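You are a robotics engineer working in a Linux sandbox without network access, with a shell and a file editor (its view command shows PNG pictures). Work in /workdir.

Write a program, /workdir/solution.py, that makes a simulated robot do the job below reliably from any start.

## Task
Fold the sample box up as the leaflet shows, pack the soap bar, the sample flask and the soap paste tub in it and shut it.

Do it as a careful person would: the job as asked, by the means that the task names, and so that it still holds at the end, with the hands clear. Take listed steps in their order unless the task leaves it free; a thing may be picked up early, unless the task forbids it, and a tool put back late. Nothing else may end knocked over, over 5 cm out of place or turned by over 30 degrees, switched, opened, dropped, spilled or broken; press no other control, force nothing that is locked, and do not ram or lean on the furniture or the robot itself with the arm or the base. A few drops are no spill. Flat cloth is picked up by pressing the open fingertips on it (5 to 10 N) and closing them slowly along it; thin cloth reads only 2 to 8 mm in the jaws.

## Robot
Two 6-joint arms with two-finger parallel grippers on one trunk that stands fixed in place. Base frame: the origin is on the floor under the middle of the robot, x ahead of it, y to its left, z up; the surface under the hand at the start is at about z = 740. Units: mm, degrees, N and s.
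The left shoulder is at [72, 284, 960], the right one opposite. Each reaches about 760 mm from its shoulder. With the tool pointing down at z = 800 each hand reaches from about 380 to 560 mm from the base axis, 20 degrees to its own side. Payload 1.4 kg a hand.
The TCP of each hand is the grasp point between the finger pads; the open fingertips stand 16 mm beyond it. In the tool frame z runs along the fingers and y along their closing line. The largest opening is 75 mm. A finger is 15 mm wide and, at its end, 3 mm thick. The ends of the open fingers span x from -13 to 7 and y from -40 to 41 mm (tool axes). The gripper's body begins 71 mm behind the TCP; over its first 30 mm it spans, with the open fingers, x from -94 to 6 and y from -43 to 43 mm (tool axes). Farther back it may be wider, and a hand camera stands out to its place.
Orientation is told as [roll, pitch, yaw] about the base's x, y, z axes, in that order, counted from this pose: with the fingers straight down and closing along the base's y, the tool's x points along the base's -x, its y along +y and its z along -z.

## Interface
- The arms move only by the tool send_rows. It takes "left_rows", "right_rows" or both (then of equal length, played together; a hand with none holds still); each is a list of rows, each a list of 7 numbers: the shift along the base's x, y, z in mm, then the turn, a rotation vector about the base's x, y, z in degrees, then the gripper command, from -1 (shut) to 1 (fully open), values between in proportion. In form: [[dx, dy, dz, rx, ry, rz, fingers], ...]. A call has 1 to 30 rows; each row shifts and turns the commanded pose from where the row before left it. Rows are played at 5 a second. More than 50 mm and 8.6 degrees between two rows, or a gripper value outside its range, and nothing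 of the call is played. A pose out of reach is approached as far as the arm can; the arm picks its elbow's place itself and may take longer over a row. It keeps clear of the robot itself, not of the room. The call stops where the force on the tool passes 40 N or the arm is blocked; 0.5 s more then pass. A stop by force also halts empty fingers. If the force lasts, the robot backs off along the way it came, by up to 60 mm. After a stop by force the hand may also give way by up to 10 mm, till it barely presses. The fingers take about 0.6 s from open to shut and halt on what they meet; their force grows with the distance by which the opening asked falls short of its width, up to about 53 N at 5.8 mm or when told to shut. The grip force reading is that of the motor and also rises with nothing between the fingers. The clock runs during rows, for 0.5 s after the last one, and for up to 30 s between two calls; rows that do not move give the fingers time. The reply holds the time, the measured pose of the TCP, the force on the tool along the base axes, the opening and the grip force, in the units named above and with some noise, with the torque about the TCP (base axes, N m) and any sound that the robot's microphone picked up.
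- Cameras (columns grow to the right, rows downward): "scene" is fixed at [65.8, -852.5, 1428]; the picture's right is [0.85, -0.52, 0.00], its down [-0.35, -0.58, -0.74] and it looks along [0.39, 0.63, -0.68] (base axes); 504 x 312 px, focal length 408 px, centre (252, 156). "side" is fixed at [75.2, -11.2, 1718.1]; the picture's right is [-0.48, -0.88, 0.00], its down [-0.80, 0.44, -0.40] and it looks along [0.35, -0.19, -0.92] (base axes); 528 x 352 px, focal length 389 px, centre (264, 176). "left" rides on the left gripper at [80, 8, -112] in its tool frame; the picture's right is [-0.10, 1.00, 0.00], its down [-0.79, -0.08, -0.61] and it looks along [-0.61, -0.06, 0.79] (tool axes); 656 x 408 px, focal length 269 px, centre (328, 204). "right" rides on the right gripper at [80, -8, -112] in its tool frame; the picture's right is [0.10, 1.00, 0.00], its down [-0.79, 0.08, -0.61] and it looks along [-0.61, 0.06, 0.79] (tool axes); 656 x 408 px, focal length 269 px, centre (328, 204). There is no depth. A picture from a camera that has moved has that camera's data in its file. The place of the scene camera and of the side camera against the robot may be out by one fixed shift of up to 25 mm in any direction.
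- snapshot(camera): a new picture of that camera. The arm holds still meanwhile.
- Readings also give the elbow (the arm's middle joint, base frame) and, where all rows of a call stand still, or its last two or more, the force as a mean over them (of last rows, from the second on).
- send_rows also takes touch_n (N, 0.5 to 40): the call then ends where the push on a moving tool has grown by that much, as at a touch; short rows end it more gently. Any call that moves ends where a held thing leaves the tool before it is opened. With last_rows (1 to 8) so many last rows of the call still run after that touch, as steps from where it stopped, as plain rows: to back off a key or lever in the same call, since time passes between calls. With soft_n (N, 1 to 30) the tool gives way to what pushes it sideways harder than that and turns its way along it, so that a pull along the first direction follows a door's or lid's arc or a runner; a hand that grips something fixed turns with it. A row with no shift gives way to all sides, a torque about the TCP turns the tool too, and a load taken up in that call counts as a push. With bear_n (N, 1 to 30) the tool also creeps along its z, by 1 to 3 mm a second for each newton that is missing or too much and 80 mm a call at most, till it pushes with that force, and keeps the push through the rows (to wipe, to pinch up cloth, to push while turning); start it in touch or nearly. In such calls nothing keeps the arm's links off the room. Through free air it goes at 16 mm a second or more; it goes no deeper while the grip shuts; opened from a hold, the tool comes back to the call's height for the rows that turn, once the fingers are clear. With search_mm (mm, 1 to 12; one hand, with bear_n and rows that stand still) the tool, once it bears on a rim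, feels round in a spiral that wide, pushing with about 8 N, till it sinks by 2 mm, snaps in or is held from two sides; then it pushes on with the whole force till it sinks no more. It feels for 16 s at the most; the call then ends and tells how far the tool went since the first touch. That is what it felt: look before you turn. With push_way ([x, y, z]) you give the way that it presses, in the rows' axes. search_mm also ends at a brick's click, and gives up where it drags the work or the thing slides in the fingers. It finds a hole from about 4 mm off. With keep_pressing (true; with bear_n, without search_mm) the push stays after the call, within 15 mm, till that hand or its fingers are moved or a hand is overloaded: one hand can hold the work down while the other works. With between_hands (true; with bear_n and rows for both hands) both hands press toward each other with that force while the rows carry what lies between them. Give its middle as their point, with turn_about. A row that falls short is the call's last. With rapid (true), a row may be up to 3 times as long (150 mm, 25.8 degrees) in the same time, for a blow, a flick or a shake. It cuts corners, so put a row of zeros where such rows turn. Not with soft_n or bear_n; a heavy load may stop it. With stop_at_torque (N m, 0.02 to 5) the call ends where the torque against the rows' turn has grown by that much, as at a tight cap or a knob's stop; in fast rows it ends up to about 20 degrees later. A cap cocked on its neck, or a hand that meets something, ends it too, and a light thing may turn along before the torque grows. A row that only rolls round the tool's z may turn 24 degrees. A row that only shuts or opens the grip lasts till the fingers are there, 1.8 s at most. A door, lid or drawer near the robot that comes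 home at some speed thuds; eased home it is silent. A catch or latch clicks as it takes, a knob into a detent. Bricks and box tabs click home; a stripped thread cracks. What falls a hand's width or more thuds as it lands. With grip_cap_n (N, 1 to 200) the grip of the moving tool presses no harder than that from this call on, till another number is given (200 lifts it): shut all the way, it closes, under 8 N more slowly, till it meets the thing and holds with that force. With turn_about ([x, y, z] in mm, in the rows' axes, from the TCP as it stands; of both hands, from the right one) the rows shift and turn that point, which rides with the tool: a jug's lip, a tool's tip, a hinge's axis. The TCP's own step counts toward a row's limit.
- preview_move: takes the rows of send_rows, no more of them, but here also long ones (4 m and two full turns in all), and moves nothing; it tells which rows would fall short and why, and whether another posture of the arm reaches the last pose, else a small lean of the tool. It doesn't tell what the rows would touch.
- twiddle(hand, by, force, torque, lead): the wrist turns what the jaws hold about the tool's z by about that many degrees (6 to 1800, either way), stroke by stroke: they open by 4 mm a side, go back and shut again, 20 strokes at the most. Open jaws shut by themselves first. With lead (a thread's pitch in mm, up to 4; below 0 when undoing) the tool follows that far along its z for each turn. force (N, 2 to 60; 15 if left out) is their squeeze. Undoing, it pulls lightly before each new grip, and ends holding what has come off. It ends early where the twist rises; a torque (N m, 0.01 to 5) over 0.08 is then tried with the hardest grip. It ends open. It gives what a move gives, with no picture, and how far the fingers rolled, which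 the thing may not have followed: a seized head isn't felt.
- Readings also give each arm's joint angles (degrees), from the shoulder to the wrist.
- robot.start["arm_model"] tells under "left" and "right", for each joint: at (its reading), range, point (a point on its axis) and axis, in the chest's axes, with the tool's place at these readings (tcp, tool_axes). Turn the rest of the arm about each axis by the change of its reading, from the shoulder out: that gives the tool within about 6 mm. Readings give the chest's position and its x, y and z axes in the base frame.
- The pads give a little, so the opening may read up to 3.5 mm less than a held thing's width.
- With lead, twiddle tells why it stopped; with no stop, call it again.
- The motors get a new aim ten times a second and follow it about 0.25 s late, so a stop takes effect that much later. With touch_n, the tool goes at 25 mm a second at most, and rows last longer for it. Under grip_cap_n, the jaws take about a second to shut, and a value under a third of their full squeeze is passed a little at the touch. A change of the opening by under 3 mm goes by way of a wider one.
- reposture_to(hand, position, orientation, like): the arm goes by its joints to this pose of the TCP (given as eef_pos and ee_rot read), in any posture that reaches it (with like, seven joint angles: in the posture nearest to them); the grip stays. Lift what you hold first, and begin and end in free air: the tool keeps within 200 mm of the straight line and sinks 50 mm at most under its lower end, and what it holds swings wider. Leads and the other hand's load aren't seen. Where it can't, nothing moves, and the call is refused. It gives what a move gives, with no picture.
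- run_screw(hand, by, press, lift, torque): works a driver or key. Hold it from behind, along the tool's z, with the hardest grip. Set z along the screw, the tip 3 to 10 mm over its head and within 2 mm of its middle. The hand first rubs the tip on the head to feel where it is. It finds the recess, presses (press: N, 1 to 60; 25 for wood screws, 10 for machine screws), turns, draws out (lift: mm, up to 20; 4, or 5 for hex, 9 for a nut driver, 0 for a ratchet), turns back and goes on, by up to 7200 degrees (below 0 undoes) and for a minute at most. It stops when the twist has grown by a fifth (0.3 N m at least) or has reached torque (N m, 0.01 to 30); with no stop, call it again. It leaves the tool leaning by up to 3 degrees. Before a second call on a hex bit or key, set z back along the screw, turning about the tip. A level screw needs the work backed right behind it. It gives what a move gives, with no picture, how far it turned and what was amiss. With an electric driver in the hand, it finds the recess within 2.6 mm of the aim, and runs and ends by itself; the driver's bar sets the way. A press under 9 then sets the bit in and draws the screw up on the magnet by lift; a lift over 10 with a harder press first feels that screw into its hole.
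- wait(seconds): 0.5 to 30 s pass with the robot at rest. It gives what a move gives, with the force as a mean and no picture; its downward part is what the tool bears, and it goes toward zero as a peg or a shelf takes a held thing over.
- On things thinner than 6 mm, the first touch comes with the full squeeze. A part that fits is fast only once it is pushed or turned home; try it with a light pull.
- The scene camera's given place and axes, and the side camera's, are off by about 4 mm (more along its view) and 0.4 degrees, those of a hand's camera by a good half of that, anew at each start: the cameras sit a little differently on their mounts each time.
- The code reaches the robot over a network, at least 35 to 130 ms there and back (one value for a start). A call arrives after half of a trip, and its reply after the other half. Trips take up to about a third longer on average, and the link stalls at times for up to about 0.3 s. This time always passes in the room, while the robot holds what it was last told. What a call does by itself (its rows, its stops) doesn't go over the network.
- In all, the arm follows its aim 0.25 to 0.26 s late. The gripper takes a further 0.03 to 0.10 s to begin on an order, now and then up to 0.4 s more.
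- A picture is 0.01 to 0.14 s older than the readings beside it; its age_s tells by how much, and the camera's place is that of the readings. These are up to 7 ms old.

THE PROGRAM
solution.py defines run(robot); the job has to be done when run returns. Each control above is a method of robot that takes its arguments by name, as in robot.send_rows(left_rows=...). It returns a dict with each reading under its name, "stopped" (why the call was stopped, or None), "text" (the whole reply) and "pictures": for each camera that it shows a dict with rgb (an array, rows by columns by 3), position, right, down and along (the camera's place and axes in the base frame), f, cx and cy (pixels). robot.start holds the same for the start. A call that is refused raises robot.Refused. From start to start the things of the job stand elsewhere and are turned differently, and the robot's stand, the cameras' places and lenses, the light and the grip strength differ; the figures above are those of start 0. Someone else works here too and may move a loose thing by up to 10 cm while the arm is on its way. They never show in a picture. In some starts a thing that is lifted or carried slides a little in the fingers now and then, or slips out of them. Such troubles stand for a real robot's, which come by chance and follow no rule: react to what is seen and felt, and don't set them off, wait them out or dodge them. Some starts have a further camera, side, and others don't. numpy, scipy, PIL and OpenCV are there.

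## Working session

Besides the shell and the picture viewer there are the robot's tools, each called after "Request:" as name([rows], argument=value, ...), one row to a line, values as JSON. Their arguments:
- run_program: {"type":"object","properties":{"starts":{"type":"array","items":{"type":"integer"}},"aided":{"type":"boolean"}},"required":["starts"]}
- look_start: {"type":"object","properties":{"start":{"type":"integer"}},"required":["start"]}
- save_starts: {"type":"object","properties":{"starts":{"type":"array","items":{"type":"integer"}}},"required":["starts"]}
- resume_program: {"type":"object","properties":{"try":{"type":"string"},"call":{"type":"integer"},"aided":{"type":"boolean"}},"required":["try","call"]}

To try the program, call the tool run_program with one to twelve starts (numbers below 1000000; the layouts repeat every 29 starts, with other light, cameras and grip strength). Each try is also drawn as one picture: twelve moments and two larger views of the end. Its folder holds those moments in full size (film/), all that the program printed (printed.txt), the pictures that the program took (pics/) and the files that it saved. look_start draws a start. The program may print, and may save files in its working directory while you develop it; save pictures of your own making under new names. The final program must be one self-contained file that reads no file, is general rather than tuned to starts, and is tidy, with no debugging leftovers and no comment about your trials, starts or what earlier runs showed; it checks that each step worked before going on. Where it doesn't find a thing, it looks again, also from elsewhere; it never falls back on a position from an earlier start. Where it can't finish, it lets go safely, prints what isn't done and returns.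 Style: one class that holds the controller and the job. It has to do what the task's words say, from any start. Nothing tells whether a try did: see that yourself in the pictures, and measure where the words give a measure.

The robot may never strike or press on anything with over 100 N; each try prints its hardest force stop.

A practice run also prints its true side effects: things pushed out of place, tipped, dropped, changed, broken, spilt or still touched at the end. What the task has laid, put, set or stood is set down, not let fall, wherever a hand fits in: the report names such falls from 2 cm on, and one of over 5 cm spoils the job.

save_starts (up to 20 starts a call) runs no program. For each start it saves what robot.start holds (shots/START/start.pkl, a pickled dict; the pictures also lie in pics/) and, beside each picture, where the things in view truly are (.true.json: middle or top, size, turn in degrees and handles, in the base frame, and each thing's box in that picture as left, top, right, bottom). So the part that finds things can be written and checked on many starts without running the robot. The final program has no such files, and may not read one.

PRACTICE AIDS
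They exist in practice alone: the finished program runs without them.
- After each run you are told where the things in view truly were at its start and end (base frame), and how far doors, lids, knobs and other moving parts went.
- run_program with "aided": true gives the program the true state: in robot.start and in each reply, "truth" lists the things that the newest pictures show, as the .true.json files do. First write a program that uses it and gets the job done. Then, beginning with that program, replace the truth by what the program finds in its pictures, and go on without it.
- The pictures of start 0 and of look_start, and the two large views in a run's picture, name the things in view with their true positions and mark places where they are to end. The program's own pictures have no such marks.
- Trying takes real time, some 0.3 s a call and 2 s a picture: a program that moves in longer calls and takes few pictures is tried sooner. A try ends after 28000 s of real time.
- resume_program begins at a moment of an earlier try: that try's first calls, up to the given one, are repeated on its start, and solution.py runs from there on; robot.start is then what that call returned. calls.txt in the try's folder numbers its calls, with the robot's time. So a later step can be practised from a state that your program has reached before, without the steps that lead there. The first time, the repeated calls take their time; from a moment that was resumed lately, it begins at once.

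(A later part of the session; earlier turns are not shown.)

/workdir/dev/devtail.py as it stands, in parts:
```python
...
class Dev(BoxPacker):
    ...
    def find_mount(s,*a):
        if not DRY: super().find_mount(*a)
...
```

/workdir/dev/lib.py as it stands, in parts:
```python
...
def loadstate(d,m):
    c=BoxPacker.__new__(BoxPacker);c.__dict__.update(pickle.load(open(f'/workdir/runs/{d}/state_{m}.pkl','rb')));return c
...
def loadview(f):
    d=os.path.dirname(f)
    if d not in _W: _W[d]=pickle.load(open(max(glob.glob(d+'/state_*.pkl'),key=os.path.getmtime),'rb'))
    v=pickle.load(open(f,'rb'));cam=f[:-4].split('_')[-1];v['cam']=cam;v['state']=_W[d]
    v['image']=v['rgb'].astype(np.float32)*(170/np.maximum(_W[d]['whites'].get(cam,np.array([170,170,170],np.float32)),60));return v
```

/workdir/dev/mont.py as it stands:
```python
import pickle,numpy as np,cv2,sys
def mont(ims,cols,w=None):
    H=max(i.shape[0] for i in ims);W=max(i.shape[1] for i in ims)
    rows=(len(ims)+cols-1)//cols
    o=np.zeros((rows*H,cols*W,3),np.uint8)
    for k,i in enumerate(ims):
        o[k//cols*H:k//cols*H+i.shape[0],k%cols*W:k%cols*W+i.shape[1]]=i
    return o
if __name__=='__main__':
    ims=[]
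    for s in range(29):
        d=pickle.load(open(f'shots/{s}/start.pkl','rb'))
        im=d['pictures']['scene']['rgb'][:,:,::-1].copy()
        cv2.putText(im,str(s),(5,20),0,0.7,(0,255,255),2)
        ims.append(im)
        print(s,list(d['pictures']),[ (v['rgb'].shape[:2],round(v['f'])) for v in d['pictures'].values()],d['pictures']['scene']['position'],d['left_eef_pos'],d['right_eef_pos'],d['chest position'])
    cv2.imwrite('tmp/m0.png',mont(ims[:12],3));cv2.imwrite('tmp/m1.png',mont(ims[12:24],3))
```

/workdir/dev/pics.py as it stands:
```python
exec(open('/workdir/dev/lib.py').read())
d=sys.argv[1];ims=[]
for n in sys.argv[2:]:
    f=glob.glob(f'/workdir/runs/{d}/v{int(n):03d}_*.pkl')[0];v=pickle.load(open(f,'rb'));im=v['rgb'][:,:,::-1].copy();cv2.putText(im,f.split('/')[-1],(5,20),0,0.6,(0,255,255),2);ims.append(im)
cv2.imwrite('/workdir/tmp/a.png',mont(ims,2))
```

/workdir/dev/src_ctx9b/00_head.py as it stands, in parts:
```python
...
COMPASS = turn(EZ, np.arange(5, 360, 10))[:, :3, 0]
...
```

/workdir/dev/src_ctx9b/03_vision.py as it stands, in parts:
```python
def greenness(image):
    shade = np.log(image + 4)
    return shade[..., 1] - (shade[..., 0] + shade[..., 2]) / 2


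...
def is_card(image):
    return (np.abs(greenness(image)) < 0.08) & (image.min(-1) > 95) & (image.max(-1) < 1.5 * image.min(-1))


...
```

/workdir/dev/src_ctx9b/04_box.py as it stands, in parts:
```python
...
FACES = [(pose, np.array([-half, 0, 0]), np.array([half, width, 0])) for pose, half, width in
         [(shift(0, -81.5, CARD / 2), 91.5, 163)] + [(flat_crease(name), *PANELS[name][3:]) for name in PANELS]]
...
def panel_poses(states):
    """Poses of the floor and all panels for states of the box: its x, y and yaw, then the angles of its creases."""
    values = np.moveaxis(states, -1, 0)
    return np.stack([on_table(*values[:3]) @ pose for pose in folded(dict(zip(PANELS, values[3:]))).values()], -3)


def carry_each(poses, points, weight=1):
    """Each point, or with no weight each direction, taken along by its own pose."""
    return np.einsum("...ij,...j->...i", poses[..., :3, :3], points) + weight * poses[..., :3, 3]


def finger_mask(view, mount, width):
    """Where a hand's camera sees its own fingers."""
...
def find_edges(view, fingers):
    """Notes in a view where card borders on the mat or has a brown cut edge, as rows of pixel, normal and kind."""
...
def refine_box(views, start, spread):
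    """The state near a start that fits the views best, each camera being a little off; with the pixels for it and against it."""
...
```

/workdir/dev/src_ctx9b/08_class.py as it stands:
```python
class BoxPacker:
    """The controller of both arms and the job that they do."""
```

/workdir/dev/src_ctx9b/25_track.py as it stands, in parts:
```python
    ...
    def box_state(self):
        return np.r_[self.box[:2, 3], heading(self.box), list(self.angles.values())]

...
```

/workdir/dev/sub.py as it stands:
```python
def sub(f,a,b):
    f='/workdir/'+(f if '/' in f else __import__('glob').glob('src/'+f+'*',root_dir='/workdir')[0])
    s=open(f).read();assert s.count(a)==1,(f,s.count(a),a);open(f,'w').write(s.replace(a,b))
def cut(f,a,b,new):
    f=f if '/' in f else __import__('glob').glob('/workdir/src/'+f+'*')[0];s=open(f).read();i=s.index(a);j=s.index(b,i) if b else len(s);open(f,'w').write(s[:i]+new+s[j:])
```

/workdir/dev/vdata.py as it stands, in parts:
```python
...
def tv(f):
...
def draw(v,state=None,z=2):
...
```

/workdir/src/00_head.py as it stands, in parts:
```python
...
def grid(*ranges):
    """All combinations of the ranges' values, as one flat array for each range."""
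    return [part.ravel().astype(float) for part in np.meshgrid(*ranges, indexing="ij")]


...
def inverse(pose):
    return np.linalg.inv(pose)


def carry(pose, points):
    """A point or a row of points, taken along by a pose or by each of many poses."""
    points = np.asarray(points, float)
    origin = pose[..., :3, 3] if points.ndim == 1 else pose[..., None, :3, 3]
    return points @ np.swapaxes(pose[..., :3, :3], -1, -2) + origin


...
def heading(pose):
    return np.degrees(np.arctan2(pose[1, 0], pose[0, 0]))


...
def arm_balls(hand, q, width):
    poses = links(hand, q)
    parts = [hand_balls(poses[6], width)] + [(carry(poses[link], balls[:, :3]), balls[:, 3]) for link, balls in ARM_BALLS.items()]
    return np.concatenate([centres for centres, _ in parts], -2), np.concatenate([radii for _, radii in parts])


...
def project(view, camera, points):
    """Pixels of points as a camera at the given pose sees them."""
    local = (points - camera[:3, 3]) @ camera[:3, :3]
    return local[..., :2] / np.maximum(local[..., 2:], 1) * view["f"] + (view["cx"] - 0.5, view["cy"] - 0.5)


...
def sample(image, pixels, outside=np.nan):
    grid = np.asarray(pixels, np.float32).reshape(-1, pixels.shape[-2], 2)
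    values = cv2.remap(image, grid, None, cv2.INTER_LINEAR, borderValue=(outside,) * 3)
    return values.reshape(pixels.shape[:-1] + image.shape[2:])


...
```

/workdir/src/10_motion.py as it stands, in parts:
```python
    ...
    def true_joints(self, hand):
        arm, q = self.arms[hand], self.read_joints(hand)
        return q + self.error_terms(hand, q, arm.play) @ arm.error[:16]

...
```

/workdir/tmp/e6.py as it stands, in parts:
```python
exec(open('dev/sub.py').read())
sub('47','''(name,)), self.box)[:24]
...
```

```bash
cd /workdir; cat src/20_calib.py src/03_vision.py; sed -n 2,14p runs/091_start31/log.txt | cut -c1-140; sed -n 52,61p runs/091_start31/log.txt | cut -c1-140; sed -n 149,181p runs/091_start31/log.txt | grep "look\|fit_" | cut -c1-100
```

```text
    # ---- the cameras

    def look(self, camera):
        """A new picture, with the camera's pose as well as it is known."""
        view = dict(self.robot.snapshot(camera=camera)["pictures"][camera])
        if camera in HANDS:
            view["pose"] = self.tip(camera) @ self.arms[camera].mount
        else:
            view["pose"] = frame(np.c_[view["right"], view["down"], view["along"]], view["position"] + self.scene_shift)
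        image = view["rgb"].astype(np.float32)
        if camera not in self.whites and self.box is not None:
            x, y = grid(range(-80, 81, 10), range(-120, 121, 10))
            colours = sample(image, project(view, view["pose"], carry(self.box, np.c_[x, y, 0 * x])), 0)
            self.whites[camera] = np.median(colours[colours[:, 0] >= np.percentile(colours[:, 0], 70)], 0)
        white = self.whites.get(camera, np.median(image[image.min(2) >= np.percentile(image.min(2), 80)], 0))
        view["image"] = image * (170 / np.maximum(white, 60))
        find_edges(view, finger_mask(view, self.arms[camera].mount, self.reading[camera + "_width"]) if camera in HANDS else 0)
        return view

    def find_mount(self, hand, views):
        """Finds how a camera sits on its hand from the silhouettes of the open fingers."""
        shade = np.log(np.max([view["rgb"].max(2) for view in views], 0).astype(np.float32) + 5)
        ends = [(a * (1, side, 1), b * (1, side, 1), side) for side in (1, -1) for a, b in zip(FINGER, FINGER[1:])]
        points = np.array([a + (b - a) * t - TIP * EZ for a, b, _ in ends for t in np.linspace(0.2, 0.8, 6)])
        ways = np.repeat([unit(b - a) * side for a, b, side in ends], 6, 0)
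        mount = self.arms[hand].mount

        def pixels(step, where=points):
            return project(views[0], nudge(mount, step), where)

        normals = unit(pixels(np.zeros(6), points + ways) - pixels(np.zeros(6)))[:, ::-1] * (-1, 1)
        trials = np.c_[np.mgrid[-8:9, -7:8, -8:9].reshape(3, -1).T, np.zeros((17 * 15 * 17, 3))]
        spots = project(views[0], mount, points - trials[:, None, :3])
        contrast = sample(shade, spots + 2 * normals, 0) - sample(shade, spots - 2 * normals, 0)
        step = trials[np.clip(contrast, -0.4, 0.4).sum(1).argmax()]
        across = np.arange(-3, 3.1, 0.5)
        for _ in range(3):
            values = np.exp(sample(shade, pixels(step)[:, None] + across[:, None] * normals[:, None], 0))
            rise = np.clip(np.diff(values), 1e-3, None) ** 2
            found = pixels(step) + normals * (rise @ (across[1:] - 0.25) / rise.sum(1))[:, None]
            trust = np.clip((values[:, -1] / values[:, 0] - 1.2) * 2, 0, 1)
            step = least_squares(lambda s: np.r_[trust * ((pixels(s) - found) * normals).sum(1), s / (3, 3, 3, .1, .1, .1)],
                                 step, loss="soft_l1", f_scale=0.5).x
        self.arms[hand].mount = nudge(mount, step)

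    @staticmethod
    def card_edges(view):
        """Pixels where pale card borders on the green mat, with normals toward the mat."""
        image = cv2.GaussianBlur(view["image"], (0, 0), 0.7)
        red = image[..., 0]
        slope = np.dstack([cv2.Sobel(red, -1, 1, 0), cv2.Sobel(red, -1, 0, 1)]) / 8
        steep = np.linalg.norm(slope, axis=2)
        rows, columns = np.nonzero(steep > 4)
        pixels, normals = np.c_[columns, rows][:32000].astype(float), -unit(slope[rows, columns])[:32000]
        before, here, after = sample(steep, pixels + np.array([-1, 0, 1])[:, None, None] * normals)
        inner, outer = sample(image, pixels + np.array([-3.5, 4.5])[:, None, None] * normals)
        keep = ((here >= before) & (here > after) & (inner[:, 0] > 1.35 * outer[:, 0]) & (inner.max(1) < 1.3 * inner.min(1))
                & (outer[:, 1] * inner[:, 0] > 1.17 * outer[:, 0] * inner[:, 1])
                & (outer[:, 1] * inner[:, 2] > 1.05 * outer[:, 2] * inner[:, 1]))
        peak = 0.5 * (before - after)[keep] / (before - 2 * here + after)[keep]
        return pixels[keep] + peak[:, None] * normals[keep], normals[keep]

    def fit_blank(self, view, guess, reach):
        """A camera's pose against the flat blank, searched within a reach (mm) of the guess.

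        Gives the pose, its information matrix and the length of the outline that was seen.
        """
        pixels, normals = self.card_edges(view)
        if len(pixels) < 60:
            return guess, np.zeros((6, 6)), 0
        pixels, normals = pixels[::len(pixels) // 900 + 1], normals[::len(pixels) // 900 + 1]
        points, outward = outline_points(1.5).swapaxes(0, 1)
        tree = cKDTree(np.c_[points[:, :2], 25 * outward[:, :2]])

        def laid(camera):
            spots = unproject(view, camera, pixels, CARD)[:, :2]
            along = unproject(view, camera, pixels + normals[:, ::-1] * (1, -1), CARD)[:, :2] - spots
            return spots, unit(along)[:, ::-1] * (1, -1)

        def refine(camera, gates):
            for gate in gates:
                spots, ways = laid(camera)
                nearest = tree.query(np.c_[spots, 25 * ways])[1]
                close = ((np.linalg.norm(spots - points[nearest, :2], axis=1) < gate)
                         & ((ways * outward[nearest, :2]).sum(1) > 0.9))
                if close.sum() < 30:
                    return camera, np.zeros((6, 6)), 0
                edge, out = points[nearest[close]], outward[nearest[close]]
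                edge[:, 2] -= 0.8 * CARD * (((camera[:3, 3] - edge) * out).sum(1) > 0)
                across = unit(project(view, camera, edge + np.cross(EZ, out)) - project(view, camera, edge))[:, ::-1] * (1, -1)

                def misfit(step):
                    moved = nudge(camera, step)
                    return np.r_[((project(view, moved, edge) - pixels[close]) * across).sum(1),
                                 gap(guess, moved) * gate / (60, 60, 60, 15, 15, 15)]

                result = least_squares(misfit, np.zeros(6), loss="cauchy", f_scale=gate / 3, max_nfev=8)
                camera = nudge(camera, result.x)
            seen = 6 * len(np.unique(nearest[close][np.abs(result.fun[:-6]) < 1] // 4))
            return camera, result.jac[:-6].T @ result.jac[:-6] * 300 / close.sum(), seen

        spots, ways = (part[::4] for part in laid(guess))
        centre = np.r_[np.median(spots, 0), 0]
        offsets = np.mgrid[-reach:reach + 1:6, -reach:reach + 1:6].reshape(2, -1).T
        starts = []
        for yaw in np.arange(-(reach // 18), reach // 18 + 1) * 3:
            spin = shift(*centre) @ turn(EZ, yaw) @ shift(*-centre)
            trial = spots @ spin[:2, :2].T + spin[:2, 3] + offsets[:, None]
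            facing = np.broadcast_to(25 * ways @ spin[:2, :2].T, trial.shape)
            cost = np.minimum(tree.query(np.dstack([trial, facing]), distance_upper_bound=16)[0], 16).mean(1)
            starts.append((cost.min(), shift(*offsets[cost.argmin()], 0) @ spin @ guess))
        starts = [guess] + [pose for _, pose in sorted(starts, key=lambda start: start[0])[:3]]
        return max((refine(pose, (22, 14, 9, 5, 3, 2)) for pose in starts), key=lambda fit: fit[2])

    def sight_blank(self, hand, view, reach):
        """Adds a hand camera's sight of the flat blank to the calibration."""
        arm, q = self.arms[hand], self.read_joints(hand)
        camera, information, seen = self.fit_blank(view, inverse(self.box) @ self.tip(hand) @ arm.mount, reach)
        if seen > 250:
            spread = np.linalg.inv(information + 1e-6 * np.eye(6)) + np.diag([0.7, 0.7, 0.7, 0.15, 0.15, 0.15]) ** 2
            self.sightings.append(SimpleNamespace(hand=hand, q=q, terms=self.error_terms(hand, q, arm.play), camera=camera, view=view,
                                                  read=forward(hand, q)[:3, 3], weight=np.linalg.cholesky(np.linalg.inv(spread)).T))
            self.calibrate()

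    def calibrate(self):
        """Fits both arms' errors (joints, then stand) and the blank's place to all sightings."""
        usual = np.r_[np.zeros(6), 0.1, 0.1, 0.5, 0.5, 0.2, 0.13, 0.04, 0.04, 0.12, 0.08, np.zeros(6)]
        scatter = np.r_[0.6, 1.5, 1.5, 3, 2, 2, 0.1, 0.15, 0.3, 0.3, np.full(6, 0.05), 15, 15, 10, 0.5, 0.7, 0.5]
        middle = np.array([350.0, 0, 800])
        start = np.concatenate([self.arms[hand].error for hand in HANDS] + [self.box_state()[:3]])

        def stand(error):
            return nudge(shift(*middle), error[16:]) @ shift(*-middle)

        def misfit(x):
            errors = dict(zip(HANDS, x[:44].reshape(2, 22)))
            parts = [(errors[hand] - usual) / scatter for hand in HANDS]
            for s in self.sightings:
                tip = stand(errors[s.hand]) @ forward(s.hand, s.q + s.terms @ errors[s.hand][:16])
                camera = inverse(on_table(*x[44:])) @ tip @ self.arms[s.hand].mount
                parts += [s.weight @ gap(s.camera, camera), (tip[:3, 3] - s.read) / 15]
            return np.concatenate([*parts, (x - start)[44:] / 100])

        x = least_squares(misfit, start, loss="soft_l1", f_scale=2, max_nfev=10, x_scale="jac").x
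        for hand, error in zip(HANDS, x[:44].reshape(2, 22)):
            arm, before = self.arms[hand], self.true_joints(hand)
            arm.error, arm.stand = error, stand(error)
            arm.aim = arm.aim + self.true_joints(hand) - before
        self.box = on_table(*x[44:])

    def circle_blank(self, hand):
        """Shows the blank to a hand's camera in postures as unlike as can be."""
        ways = self.ways_for(hand, view_stroke((0, -10, 0), (220, 280)), self.box)
        ways, used = [way for way in ways if way.cost < ways[0].cost + 1.6], []
        way = max(ways, key=lambda way: way.grip[2, 3] - 40 * way.cost, default=None)
        for _ in ways[:6]:
            self.travel(hand, way.q[0])
            view = self.look(hand)
            if not used:
                self.find_mount(hand, [view, self.robot.start["pictures"][hand]])
            self.sight_blank(hand, view, 18 if any(s.hand == hand for s in self.sightings) else 54)
            used.append(way.q[0])
            way = max(ways, key=lambda way: np.linalg.norm((way.q - used) * (1, 1, 1, 1, 1.5, 0.7), axis=1).min())
        self.travel(hand, REST)

    def survey(self):
        """Finds the table and the blank, and calibrates both arms and the fixed camera on the blank while it lies still."""
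        first = self.look("scene")
        self.room = furniture(on_table(*find_table([first])), 35)
        for hand in HANDS:
            self.travel(hand, REST, 75)
        scenes = [first, self.look("scene")]
        self.table = on_table(*find_table(scenes))
        self.room = furniture(self.table, 35)
        for _ in range(3):
            self.box, self.sightings = on_table(*find_blank(scenes[-1:], self.table)), []
            before = self.fit_blank(scenes[-1], inverse(self.box) @ first["pose"], 18)[0]
            for hand in HANDS:
                self.circle_blank(hand)
            scenes.append(self.look("scene"))
            camera, _, seen = self.fit_blank(scenes[-1], before, 18)
            if seen > 150 and len(self.sightings) > 5 and np.linalg.norm(np.subtract(*(
                    project(first, pose, np.array([-150 * EY, 250 * EY])) for pose in (before, camera)))) < 4:
                break
        self.scene_shift = carry(self.box, 70 * EY) - carry(first["pose"] @ inverse(camera), 70 * EY)
        for view in scenes:
            view["pose"] = shift(*self.scene_shift) @ view["pose"]
        views = [dict(sighting.view, pose=self.box @ sighting.camera) for sighting in self.sightings] + scenes
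        self.table = on_table(*find_table(views))
        self.room = furniture(self.table, 10)
        for view in scenes:
            self.spot_samples(view)
        for name in SAMPLES:
            if name not in self.items:
                with suppress(InterruptedError):
                    self.find_sample(name)

def greenness(image):
    shade = np.log(image + 4)
    return shade[..., 1] - (shade[..., 0] + shade[..., 2]) / 2


def is_mat(image):
    red, green, blue = np.moveaxis(image, -1, 0)
    return (greenness(image) > 0.115) & (green > 1.04 * red) & (green > blue) & (green > 35)


def is_card(image):
    return (np.abs(greenness(image)) < 0.08) & (image.min(-1) > 95) & (image.max(-1) < 1.5 * image.min(-1))


def plan_view(views, test):
    """Map of the table's plane, in cells round the robot, of how often the views pass a colour test there."""
    cells = np.moveaxis(np.mgrid[-MAP:MAP + 1, -MAP:MAP + 1], 0, -1) * CELL
    points = np.dstack([cells, np.full(cells.shape[:2], TABLE)])
    return np.sum([sample(test(cv2.GaussianBlur(view["image"], (0, 0), 1)).astype(np.float32),
                          project(view, view["pose"], points), 0) for view in views], 0)


def stencil(corners, yaw):
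    """Signed distance (mm, above zero inside) from a turned polygon, in the cells of a plan view."""
    reach = int(np.linalg.norm(corners, axis=1).max() / CELL) + 8
    mask = np.zeros((2 * reach + 1,) * 2, np.uint8)
    spots = (corners @ turn(EZ, yaw)[:2, :2].T / CELL + reach)[:, ::-1]
    cv2.fillPoly(mask, [np.int32(spots * 16)], 1, shift=4)
    return (cv2.distanceTransform(mask, cv2.DIST_L2, 3) - cv2.distanceTransform(1 - mask, cv2.DIST_L2, 3)) * CELL


def best_place(score, yaws):
    """The place (x, y, yaw) where a score map, made for each yaw, is highest."""
    peaks = [(cv2.minMaxLoc(score(yaw)), yaw) for yaw in yaws]
    (_, _, _, (column, line)), yaw = max(peaks, key=lambda peak: peak[0][1])
    return np.array([(line - MAP) * CELL, (column - MAP) * CELL, yaw], float)


def correlate(plan, kernel):
    return cv2.filter2D(plan.astype(np.float32), -1, kernel.astype(np.float32), borderType=cv2.BORDER_CONSTANT)


def find_table(views):
    """Place of the mat, given as that of the leaflet which stands on it."""
    mat = np.minimum(plan_view(views, is_mat), 1)

    def score(yaw):
        depth = stencil(MAT, yaw)
        return correlate(mat, (depth > 0) * (1 + np.clip(1.2 - depth / 30, 0, 1)))

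    return best_place(score, best_place(score, range(-120, 121, 4))[2] + np.arange(-3, 3.1))


def find_blank(views, table):
    """Rough place of the flat blank."""
    mat, card = plan_view(views, is_mat), plan_view(views, is_card)
    x, y = grid(*[np.arange(-MAP, MAP + 1) * CELL] * 2)
    free = block_distance(np.c_[x, y, x * 0 + TABLE], (table, (-460, -400, -1), (-180, 400, 1))).reshape(mat.shape) < 0

    def score(yaw):
        depth = stencil(BLANK, yaw)
        rim = np.clip(1.2 - np.abs(depth) / 30, 0, 1)
        return free * (correlate(mat, np.where(depth > 0, -1, rim)) + correlate(card, np.where(depth > 0, 0.1 + rim, -rim) / 2))

    return best_place(score, best_place(score, range(-180, 180, 6))[2] + np.arange(-4, 4.1))


2 2.5 L aim[ 290  341 1050] e[-2.4  1.6  1.8] F[ 0  0 -2] w75.1 g0 
3 6.2 R aim[ 290 -341 1050] e[-1.7 -1.6  2.8] F[2 0 2] w75.0 g0 
4 look scene 
  fit_blank seen 0 [-7.   0.8 -7.7  0.3  0.5 -0.5] 0.1s
5 9.8 L aim[  4 -17 132] e[ 0.8  3.6 -0.5] F[ 1 -1  2] w75.1 g0 
6 look left 
  fit_blank seen 132 [-3.6 38.3  0.8  1.5 -3.  -1. ] 0.2s
7 16.2 L aim[-42 -72 109] e[-0.1  2.3 -1.2] F[0 0 2] w75.1 g0 
8 look left 
  fit_blank seen 192 [ -9.4 -74.3  48.4   1.4   3.6  -1.1] 0.2s
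10 26.1 L aim[ 52 -83  97] e[-1.3  2.5 -2. ] F[-1 -1  2] w75.1 g0 
11 look left 
  fit_blank seen 282 [12.8 56.8  6.8 -2.2  2.3 -2.5] 0.3s
35 98.6 R aim[-602 -102  316] e[-1.   2.1  2. ] F[ 0 -3  3] w75.0 g0 
36 look scene 
  fit_blank seen 0 [-3.5 -0.6 -2.   0.  -0.2 -0. ] 0.1s
  fit_blank seen 0 [-5.  -0.5 -4.8  0.2  0.5 -0.4] 0.1s
37 102.2 L aim[  0 -18 132] e[0.9 2.5 0.8] F[0 0 2] w75.1 g0 
38 look left 
  fit_blank seen 132 [-58.7  -0.2  87.4  -2.8  -5.2  -3.9] 0.2s
39 108.5 L aim[ 52 -83  97] e[1.2 2.2 2.1] F[0 0 2] w75.1 g0 
40 look left 
  fit_blank seen 282 [15.1 56.4  2.4 -0.4  1.7 -1.8] 0.3s
96 look scene 
  fit_blank seen 0 [-3.5 -0.7 -2.2  0.  -0.2 -0.1] 0.1s
98 look left 
101 look left 
103 look scene 
105 look left 
108 look left 
110 look scene 
112 look left 
114 look scene 
116 look left 
```

```bash
cd /workdir; python3 dev/pics.py 091_start31 4 6 8 105; python3 -c "
exec(open('dev/lib.py').read())
c=loadstate('091_start31','1');print(c.whites)
c=loadstate('091_start41','1');print(c.whites)
c=loadstate('091_start30','1');print(c.whites)"; grep -h "survey" runs/091*/log.txt runs/087*/log.txt | cut -c1-50; for d in runs/091*; do echo $d $(grep "fit_blank seen" $d/log.txt | awk '{printf "%s ",$3}'); done
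```

```text
{'left': array([160.1, 145.5, 129.4], dtype=float32), 'right': array([158.8, 149.5, 134. ], dtype=float32), 'scene': array([194.4, 180.1, 160.7], dtype=float32)}
{'left': array([168.2, 166.4, 160. ], dtype=float32), 'right': array([169.5, 168.4, 163.4], dtype=float32), 'scene': array([183.3, 175.3, 163.5], dtype=float32)}
{'left': array([163.5, 163.2, 150. ], dtype=float32), 'right': array([140.3, 137.1, 125.5], dtype=float32), 'scene': array([121.9, 114.6, 101.6], dtype=float32)}
  survey [-24.6   2.4   0. ] [469. 364. 740.   0. 
  survey [ 57.6 -19.2  -1.9] [252. 581. 740.   0. 
  survey [-9.5 -6.4  0.2] [735. 231. 740.   0.   0
  survey [ 3.8 12.9 -1.8] [581. 329. 740.   0.   0
  survey [ 3.   0.6 -5.6] [532. 287. 740.   0.   0
  survey [-21.4  -1.6   5.1] [539. 371. 740.   0. 
  survey [ -0.1 -11.2   1.8] [231. 588. 740.   0. 
  survey [ 8.2  6.2 -0.5] [574. 329. 740.   0.   0
  survey [-0.7 10.6 -0.1] [595. 385. 740.   0.   0
  survey [0.8 2.7 2. ] [224. 588. 740.   0.   0.  
  survey [-14.4  -3.2  -9.7] [504. 392. 740.   0. 
  survey [-13.4  -0.3  -2.3] [644. 210. 740.   0. 
  survey [-24.7   3.   -0.1] [469. 364. 740.   0. 
  survey [ 57.  -18.7  -2.1] [252. 581. 740.   0. 
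  survey [-9.6 -6.5  0.2] [735. 231. 740.   0.   0
  survey [-6.2 14.6  1.8] [735. -84. 740.   0.   0
  survey [ 3.9 12.8 -1.8] [581. 329. 740.   0.   0
  survey [ 0.7 19.9 -2.3] [469. 371. 740.   0.   0
  survey [ -0.5 -10.9   1.9] [231. 588. 740.   0. 
  survey [ 8.2  6.1 -0.5] [581. 322. 740.   0.   0
  survey [-1.2 10.7 -0.6] [595. 385. 740.   0.   0
  survey [0.9 3.3 1.8] [224. 588. 740.   0.   0.  
  survey [-14.3  -3.5  -9.7] [504. 392. 740.   0. 
  survey [-12.8  -0.5  -2.1] [644. 210. 740.   0. 
runs/091_start30 1032 558 318 564 414 714 570 666 480 696 552 678 450 1014
runs/091_start31 0 132 192 282 318 372 300 420 216 420 312 282 396 0 0 132 282 144 222 360 330 408 210 414 312 282 396 0 0 168 276 138 222 360 156 414 216 414 312 282 402 0
runs/091_start32 930 396 522 288 546 570 654 546 708 720 636 690 690 948
runs/091_start35 960 624 336 270 402 330 318 420 354 474 336 348 444 954
runs/091_start36 822 624 414 426 546 324 468 336 456 360 408 774 618 822
runs/091_start38 642 678 354 648 630 498 426 438 306 570 660 528 768 690
runs/091_start41 738 450 246 342 504 474 402 444 264 492 456 450 552 732
runs/091_start47 972 810 516 684 732 678 636 672 522 576 456 606 690 990
runs/091_start48 894 702 390 636 342 588 618 570 654 636 750 822 876 894
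runs/091_start52 546 360 330 270 486 336 438 444 222 438 456 450 342 552
runs/091_start54 870 678 330 678 540 648 504 432 438 270 504 618 474 870
runs/091_start68 864 390 390 492 552 390 642 486 552 486 672 648 444 870
```

View /workdir/tmp/a.png

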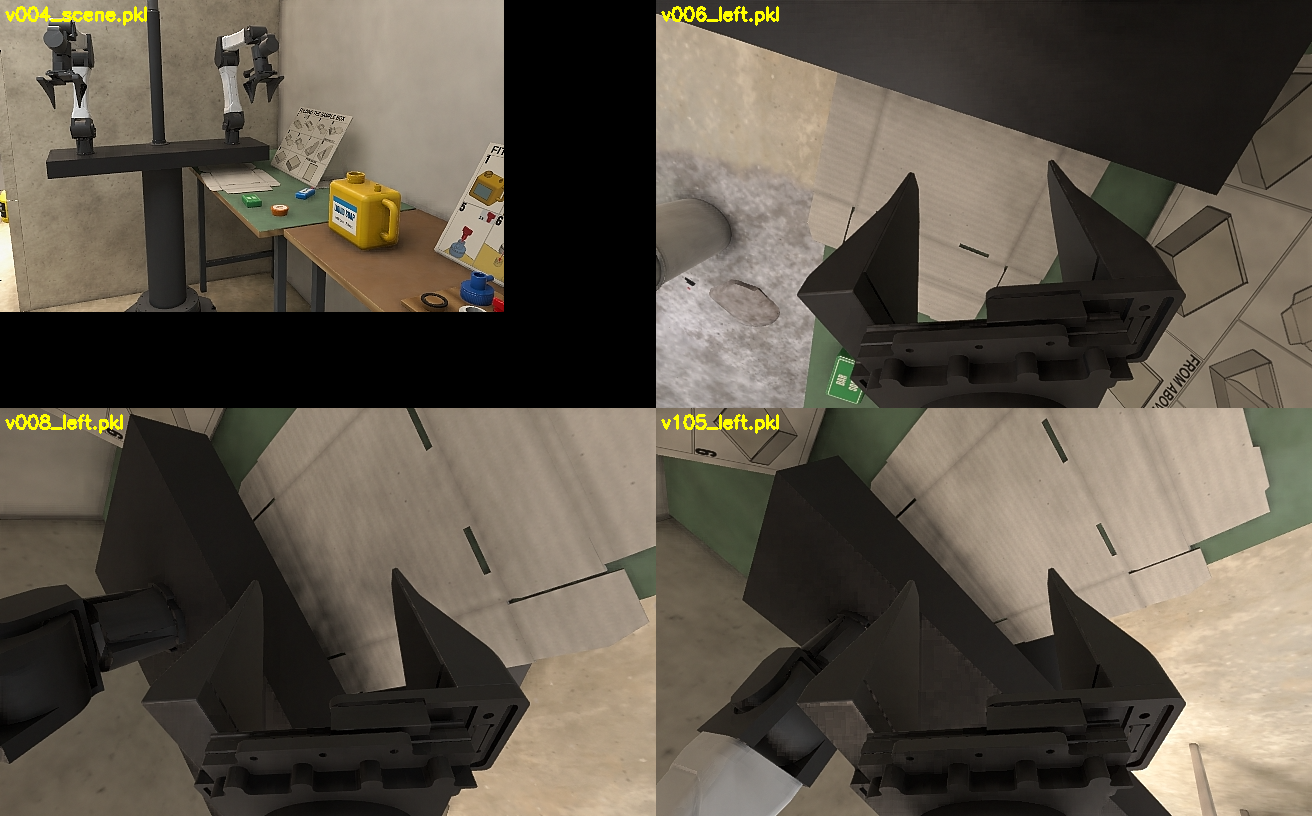

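```bash
cd /workdir; grep  "vis\|sure\|STEP\|fail\|way\|=to" runs/091_start31/log.txt | sed -n 24,75p | cut -c1-150; grep -B1 "vis chk" runs/091_start31/log.txt | grep look | awk '{printf "%s %s; ",$1,$3}'
```

```text
  way left cost 1.27 base [-91.5 -50.    1.4] z [ 0.  0. -1.] x [0. 1. 0.]
  vis chk [ 2.2 -1.  -0.2]
  sure 0.40 1
  sure 0.76 2
  vis obs 7s [ 0.2  0.9 -0.2] Rs=79(83) tub[5. 8. 0.]
== STEP 3 fold the left front ear in
=to [-295.    0.    0.]
  vis chk [1.9 4.1 0.2]
  sure 0.34 1
  sure 0.64 2
  sure 0.37 1
  sure 0.69 3
  vis obs 24s [-0.1  0.5  0.3] Ls=79(82) iw=10(0) tub[5. 8. 0.]
  way right cost 3.29 base [-91.5 -78.2   1.4] z [ 0.  -0.6 -0.8] x [ 0.   0.8 -0.6]
  way left cost 0.38 base [ 45.  -45.    2.8] z [ 0.  0. -1.] x [-0.5  0.9  0. ]
  vis chk [ 1.8  1.8 -0.1]
  vis chk [ 1.8  1.8 -0.1]
!! failed the box is not where it was
  sure 0.37 1
  sure 0.72 2
  sure 0.37 1
  sure 0.81 3
  vis obs 22s [-1.   0.1  0.2] iw=7(0) tub[5. 8. 0.]
== STEP 4 fold the left front ear in
  vis chk [1.1 1.7 0.2]
  vis chk [2.1 1.7 0.2]
!! failed the box is not where it was
  sure 0.33 1
  sure 0.71 2
  sure 0.38 1
  sure 0.80 3
  vis obs 29s [-0.8 -1.7  0.2] iw=5(0) tub[5. 8. 0.]
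== STEP 5 fold the left front ear in
  vis chk [ 0.5  1.1 -0.1]
  vis chk [ 0.5  1.1 -0.1]
!! failed the box is not where it was
  sure 0.39 1
  sure 0.73 2
  sure 0.37 1
  sure 0.79 3
  vis obs 26s [0.1 0.7 0.2] iw=6(0) tub[5. 8. 0.]
== STEP 6 fold the left front ear in
  vis chk [2.4 2.8 0.2]
  vis chk [-5.6  4.4 -0.2]
  sure 0.37 1
  sure 0.59 2
  sure 0.40 1
  sure 0.69 3
  vis obs 41s [ 0.1  1.9 -0.1] iw=9(0) tub[5. 8. 0.]
== STEP 7 fold the left front ear in
=to [-315.    0.  -10.]
  vis chk [-0.   2.  -0.1]
119 left; 151 left; 175 left; 202 left; 223 left; 230 right; 247 left; 254 right; 271 left; 278 right; 295 left; 302 right; 329 left; 350 left; 357 right; 
```

```bash
cd /workdir; cat dev/vdata.py; cat > tmp/t.py <<'EOF'
exec(open('/workdir/dev/vdata.py').read())
ims=[]
for n in ('091_start31/v230_right','091_start31/v254_right','091_start31/v278_right','091_start31/v302_right'):
    v=tv(f'/workdir/runs/{n}.pkl');s0=np.r_[v['box'][:2,3],heading(v['box']),list(v['angles'].values())]
    s,f,a=refine_box([v],s0,np.r_[4,4,2,np.full(14,1.5)]);print(f,a,(s-s0)[:3],(s0-v['true'])[:3])
    ims.append(draw(v,v['true']))
cv2.imwrite('tmp/a.png',mont(ims[::3],2))
EOF
python3 tmp/t.py
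```

```text
import os;os.environ["OMP_NUM_THREADS"]=os.environ["OPENBLAS_NUM_THREADS"]="1"
exec(open('/workdir/dev/lib.py').read())
cv2.setNumThreads(1)
_S={}
def scene_pose(d):
    if d not in _S:
        fs=sorted(glob.glob(d+'/v*_scene.pkl'));v=loadview(fs[1]);st=v['state'];box=on_table(*st['places'][0])
        c=BoxPacker.__new__(BoxPacker);given=frame(np.c_[v["right"], v["down"], v["along"]], v["position"])
        cam,_,seen=c.fit_blank(v,inverse(box)@given,36)
        _S[d]=frame(given,carry(box,70*EY)-given[:3,:3]@carry(inverse(cam),70*EY))
        if VERB: print(d,'scene',seen,_S[d][:3,3]-given[:3,3],gap(given,box@cam),st['off'][:3,3])
    return _S[d]
VERB=0
def tv(f):
    v=loadview(f);T=v['T'];b=T['sample box']
    box=v['state']['off']@on_table(*b['centre'][:2],b['yaw'])
    v['true']=np.r_[box[:2,3],np.degrees(np.arctan2(box[1,0],box[0,0])),[T[n]['now'] if n in T else 0 for n in PANELS]]
    if v['true'][11]>85 and v['true'][10]>75: v['true'][9]=90
    v['fresh']=np.array([1,1,1]+[any(t['name']=='sample box '+n for t in v['seen']) for n in PANELS],bool)
    if v['cam']=='scene' and 'scene_pose' not in v['state']: v['pose']=scene_pose(os.path.dirname(f))
    v['name']=f.split('runs/')[1][:-4]
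    find_edges(v,finger_mask(v,v['arms'][v['cam']].mount,v['reading'][v['cam']+'_width']) if v['cam'] in HANDS else 0);return v
def draw(v,state=None,z=2):
    im=cv2.resize(np.clip(v['image'],0,255).astype(np.uint8)[:,:,::-1],None,fx=z,fy=z)
    h=cv2.resize(v['hidden'],None,fx=z,fy=z)>0.5;im[h]=im[h]//2+np.uint8([40,0,0])
    for x,y,nx,ny,k in v['edges']: cv2.circle(im,(int(x*z+z/2),int(y*z+z/2)),z//2,(0,255,255) if k else (0,0,255),-1)
    if state is not None:
        e=expected_edges(v,v["pose"],state,RIMS)
        for x,y,nx,ny,k in e.lines[e.shown]:
            if abs(x)+abs(y)<5000: cv2.circle(im,(int(x*z+z/2),int(y*z+z/2)),z//2,(255,80,0) if k else (255,0,255),-1)
    cv2.putText(im,v['name'],(5,15),0,0.5,(0,255,255),1)
    return im
319 242.27866908494642 [ 2.7 -4.   0.3] [-1.8  1.8 -0.1]
244 158.51454434168235 [-1.  -7.8 -0.6] [-1.7  2.1  0.2]
265 206.25179094903734 [-2.7 -7.5 -0.2] [-1.1  0.5 -0.1]
251 16.662989160953742 [-1.7 -8.  -0.3] [-2.8  2.4  0.2]
```

View /workdir/tmp/a.png

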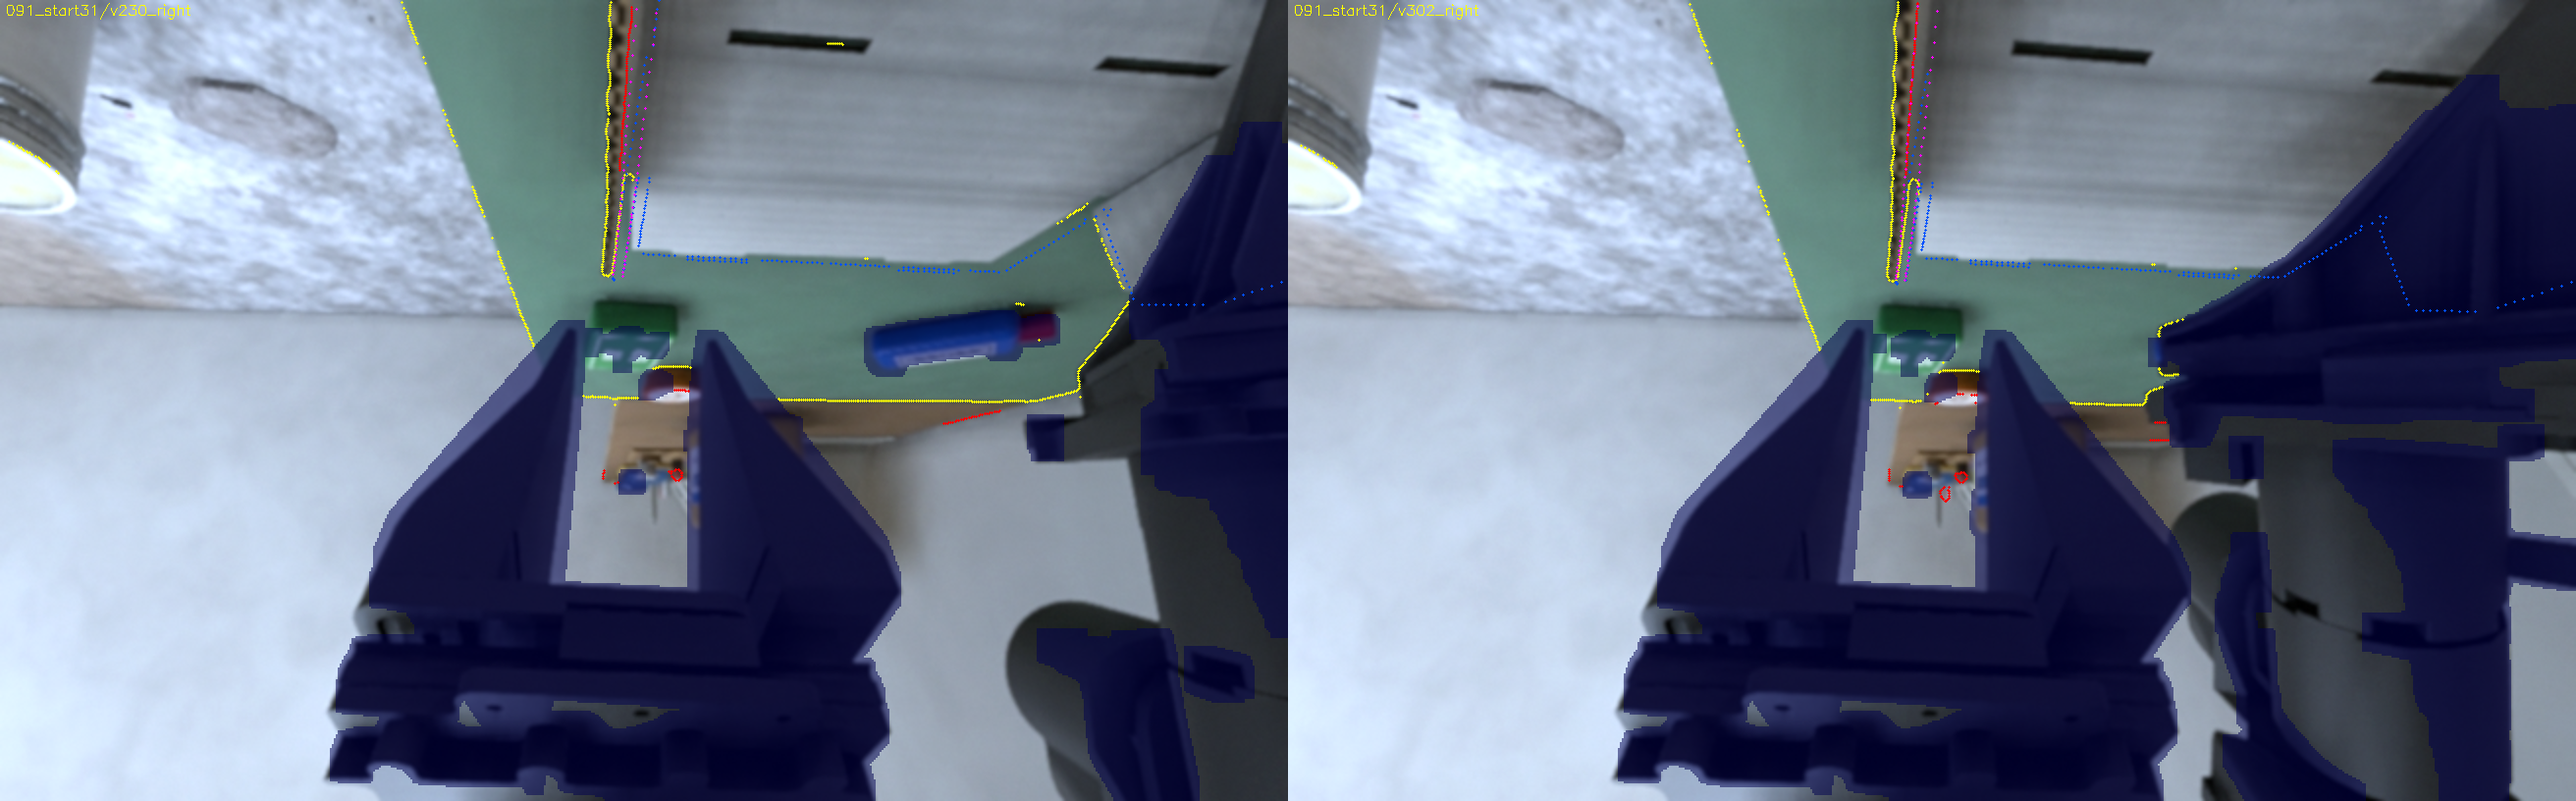

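```bash
cd /workdir; cat > tmp/t.py <<'EOF'
exec(open('/workdir/dev/vdata.py').read())
x,y=grid(np.linspace(-0.85,0.85,9),np.linspace(0.15,0.85,5))
for d in ('091_start31','091_start41','091_start30','091_start32','091_start54'):
  out={}
  for f in sorted(glob.glob(f'/workdir/runs/{d}/v*.pkl'))[14::2]:
    v=loadview(f);s0=np.r_[v['box'][:2,3],heading(v['box']),list(v['angles'].values())]
    pts=np.concatenate([carry(P@flat,np.c_[x,y,0*x]*high) for P,(flat,_,high) in zip(panel_poses(s0),FACES)])
    col=sample(v['image'],project(v,v['pose'],pts),0)
    ok=(col.min(1)>90)&(col.max(1)<1.3*col.min(1))&(np.abs(greenness(col))<0.06)
    if ok.sum()>20:
        m=np.median(col[ok]/col[ok][:,1:2],0);out.setdefault(v['cam'],[]).append((m[0],m[2],np.percentile(col[ok][:,1],75)/170))
  for k,a in out.items(): print(d,k,len(a),*[np.percentile(100*np.array(a)[:,i],(0,10,50,90,100)).round() for i in range(3)])
EOF
python3 tmp/t.py; ls dev/v*.py; cat dev/v5.py 2>/dev/null | head -40
```

```text
091_start31 scene 13 [ 99.  99. 100. 101. 101.] [ 99.  99. 100. 100. 100.] [91. 91. 93. 97. 97.]
091_start31 left 27 [ 92.  92.  92. 100. 101.] [ 98.  99. 108. 108. 109.] [ 83.  93. 108. 121. 126.]
091_start31 right 9 [ 92.  92.  92. 100. 100.] [100. 100. 108. 109. 109.] [ 94.  97. 106. 121. 131.]
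091_start41 scene 16 [ 99. 100. 100. 100. 100.] [100. 100. 100. 100. 101.] [ 93.  95.  98. 101. 106.]
091_start41 left 43 [100. 100. 102. 102. 102.] [ 91.  97.  98. 100. 100.] [ 63.  92. 100. 108. 120.]
091_start41 right 6 [100. 100. 100. 102. 102.] [ 97.  97.  99. 100. 100.] [ 82.  84.  92.  97. 101.]
091_start30 scene 13 [ 98.  98.  99. 100. 100.] [100. 100. 100. 100. 101.] [ 94.  96.  99. 101. 101.]
091_start30 left 48 [100. 100. 100. 102. 103.] [ 96.  97.  99. 100. 100.] [ 79.  83.  91. 101. 108.]
091_start30 right 18 [ 99.  99. 100. 102. 102.] [ 97.  98.  99. 100. 100.] [ 89.  90.  98. 116. 121.]
091_start32 scene 14 [100. 100. 100. 101. 101.] [ 98.  98.  99. 100. 100.] [ 90.  91.  97.  99. 100.]
091_start32 left 42 [ 96.  97.  97. 100. 101.] [ 97.  99. 102. 102. 103.] [ 86.  88.  95. 103. 111.]
091_start32 right 7 [97. 97. 97. 99. 99.] [ 93.  96. 101. 102. 102.] [ 70.  74.  99. 108. 109.]
091_start54 scene 14 [ 99.  99. 100. 100. 100.] [ 99.  99. 100. 101. 101.] [ 80.  81.  91. 103. 105.]
091_start54 left 42 [ 99. 100. 100. 101. 102.] [ 96.  97. 100. 101. 101.] [ 85.  88. 105. 121. 133.]
091_start54 right 20 [ 96.  98.  99. 100. 101.] [ 98.  99. 101. 102. 103.] [ 78.  84.  92. 102. 108.]
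dev/v.py
dev/v1.py
dev/v2.py
dev/v3.py
dev/v4.py
dev/v5.py
dev/v6.py
dev/vdata.py
exec(open('/workdir/dev/vdata.py').read())
rows={n:[] for n in SAMPLES}
fs=[f for p in sys.argv[1:] for f in glob.glob(f'/workdir/runs/{p}*/v*t.pkl') if glob.glob(os.path.dirname(f)+'/state*')]
for f in fs:
    v=loadview(f);ok=0
    for t in v['seen']:
        n=t['name']
        if n in SAMPLES:
            c=np.array(t['centre']);p=project(v,v['pose'],c);d=np.linalg.norm(c-v['pose'][:3,3]);r=70*v['f']/((c-v['pose'][:3,3])@v['pose'][:3,2])
            if not(40<p[0]<2*v['cx']-40 and 30<p[1]<260) or d>400: continue
            if not ok: find_edges(v,finger_mask(v,v['arms'][v['cam']].mount,v['reading'][v['cam']+'_width']));ok=1
            for b in sample_patches(n,v,v['state']['table'])[:1]:
                P,q=fit_sample(n,v,b);im=np.clip(v['image'],0,255).astype(np.uint8);im[b[:,1],b[:,0]]=im[b[:,1],b[:,0]]//2+np.uint8([100,0,100])
                im=cv2.warpAffine(im,np.array([[r/96,0,p[0]-r],[0,r/96,p[1]-r]]),(192,192),flags=cv2.WARP_INVERSE_MAP|1)[:,:,::-1].copy()
                cv2.polylines(im,[cv2.convexHull(np.int32((project(v,v['pose'],carry(P,sample_corners(n)))-p+r)*96/r))],True,(0,255,255))
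                e=P[:3,3]-carry(v['state']['off'],c)
                cv2.putText(im,'%.2f %d %d %d'%(q,*e),(2,12),0,0.45,(0,255,255),1);rows[n].append((d-200*q,im))
cv2.imwrite('/workdir/tmp/a.png',mont(sum([([x[1] for x in sorted(r,key=lambda x:x[0])]+[np.zeros((9,9,3),np.uint8)]*8)[:8] for r in rows.values()],[]),8))
```

```bash
cd /workdir; cat > tmp/e.py <<'EOF'
exec(open('dev/sub.py').read())
cut('20','''        image = view["rgb"].astype(np.float32)
        if camera not in''','    def find_mount(','''        self.balance(camera, view)
        find_edges(view, self.own_parts(camera, view))
        return view

    def balance(self, camera, view):
        """Evens out a picture's colours by those of the card, since the light may change at any time."""
        image = view["rgb"].astype(np.float32)
        white = self.whites.get(camera, np.median(image[image.min(2) >= np.percentile(image.min(2), 80)], 0) + 1)
        if self.box is not None:
            colours = sample(image, project(view, view["pose"], face_points(self.box_state())), 0)
            colours = colours[is_card(colours * 210 / white)]
            if len(colours) > 30:
                white = self.whites[camera] = np.median(colours / colours[:, 1:2], 0) * np.percentile(colours[:, 1], 80)
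        view["image"] = np.float32(image * 170 / white)

    def own_parts(self, camera, view):
        """Where a camera sees the robot's arms."""
        mask = np.zeros(view["rgb"].shape[:2], np.uint8)
        for hand, arm in self.arms.items():
            width = self.reading[hand + "_width"]
            if hand == camera:
                mask |= finger_mask(view, arm.mount, width)
                continue
            centres, radii = arm_balls(hand, self.true_joints(hand), width)
            centres = carry(inverse(view["pose"]) @ arm.stand, centres)
            for centre, radius in zip(centres, radii):
                if centre[2] > 2 * radius:
                    cv2.fillConvexPoly(mask, np.int32(project(view, np.eye(4), centre + (radius + 3) * COMPASS)), 1)
        return mask

''')
sub('04_','''def carry_each(''','''def face_points(state):
    """Points spread over the floor and all panels."""
    x, y = grid(np.linspace(-0.85, 0.85, 9), np.linspace(0.15, 0.85, 5))
    return np.concatenate([carry(pose @ flat, np.c_[x, y, 0 * x] * high) for pose, (flat, _, high) in zip(panel_poses(state), FACES)])


def carry_each(''')
EOF
python3 tmp/e.py; cat >> dev/vdata.py <<'EOF'
_WH={}
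def tv2(f):
    v=tv(f);c=BoxPacker.__new__(BoxPacker);c.box,c.angles,c.arms,c.reading=v['box'],v['angles'],v['arms'],v['reading'];c.whites=_WH.setdefault(os.path.dirname(f),{})
    c.balance(v['cam'],v);find_edges(v,c.own_parts(v['cam'],v));return v
EOF
cat > tmp/t.py <<'EOF'
exec(open('/workdir/dev/vdata.py').read())
from multiprocessing import Pool
def job(d):
  o=[]
  for f in sorted(glob.glob(f'/workdir/runs/{d}/v*.pkl'))[(44 if '31' in d else 16)::2]:
    r=[]
    for fn in (tv,tv2):
      v=fn(f);s,fo,a=refine_box([v],v['true'],np.r_[4,4,2,np.full(14,1.5)]);r+=[fo,a,np.linalg.norm((s-v['true'])[:2]),a>0.4*fo+40]
    o.append([v['cam']=='scene']+r)
  o=np.array(o,float)
  return d+' hand %s scene %s'%(o[o[:,0]==0].mean(0)[1:]*np.tile((1,1,1,100),2),o[o[:,0]==1].mean(0)[[1,2,5,6]])
for s in Pool(2).map(job,['091_start%d'%k for k in (31,41,30,32,54,48,52,68)]): print(s)
EOF
time python3 tmp/t.py
```

```text
091_start31 hand [573.5  55.6   1.8   0.  891.   14.7   2.    0. ] scene [85.1 19.2 92.1 15.4]
091_start41 hand [1052.2   18.     1.4    0.  1047.2   19.6    1.5    0. ] scene [323.4   1.7 324.7   1.4]
091_start30 hand [1162.1    6.3    1.8    0.  1180.     6.4    1.8    0. ] scene [318.5   2.9 319.1   2.1]
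091_start32 hand [ 983.7   19.     1.7    0.  1016.3   15.5    1.7    0. ] scene [420.2   3.8 407.    6. ]
091_start54 hand [1002.5   22.3    1.8    0.  1009.9   22.2    1.8    0. ] scene [385.8   1.2 397.6   1.8]
091_start48 hand [1203.8   28.5    1.9    0.  1215.5   28.7    1.9    0. ] scene [336.8   9.2 340.2   8.2]
091_start52 hand [754.9  21.6   2.    0.  962.3  21.4   2.1   0. ] scene [211.2   3.6 213.1   3.5]
091_start68 hand [1027.6    5.7    1.7    0.  1167.5    7.7    1.8    0. ] scene [354.6   7.2 377.    9.3]
real	1m47.356s
user	3m9.995s
sys	0m0.856s
```

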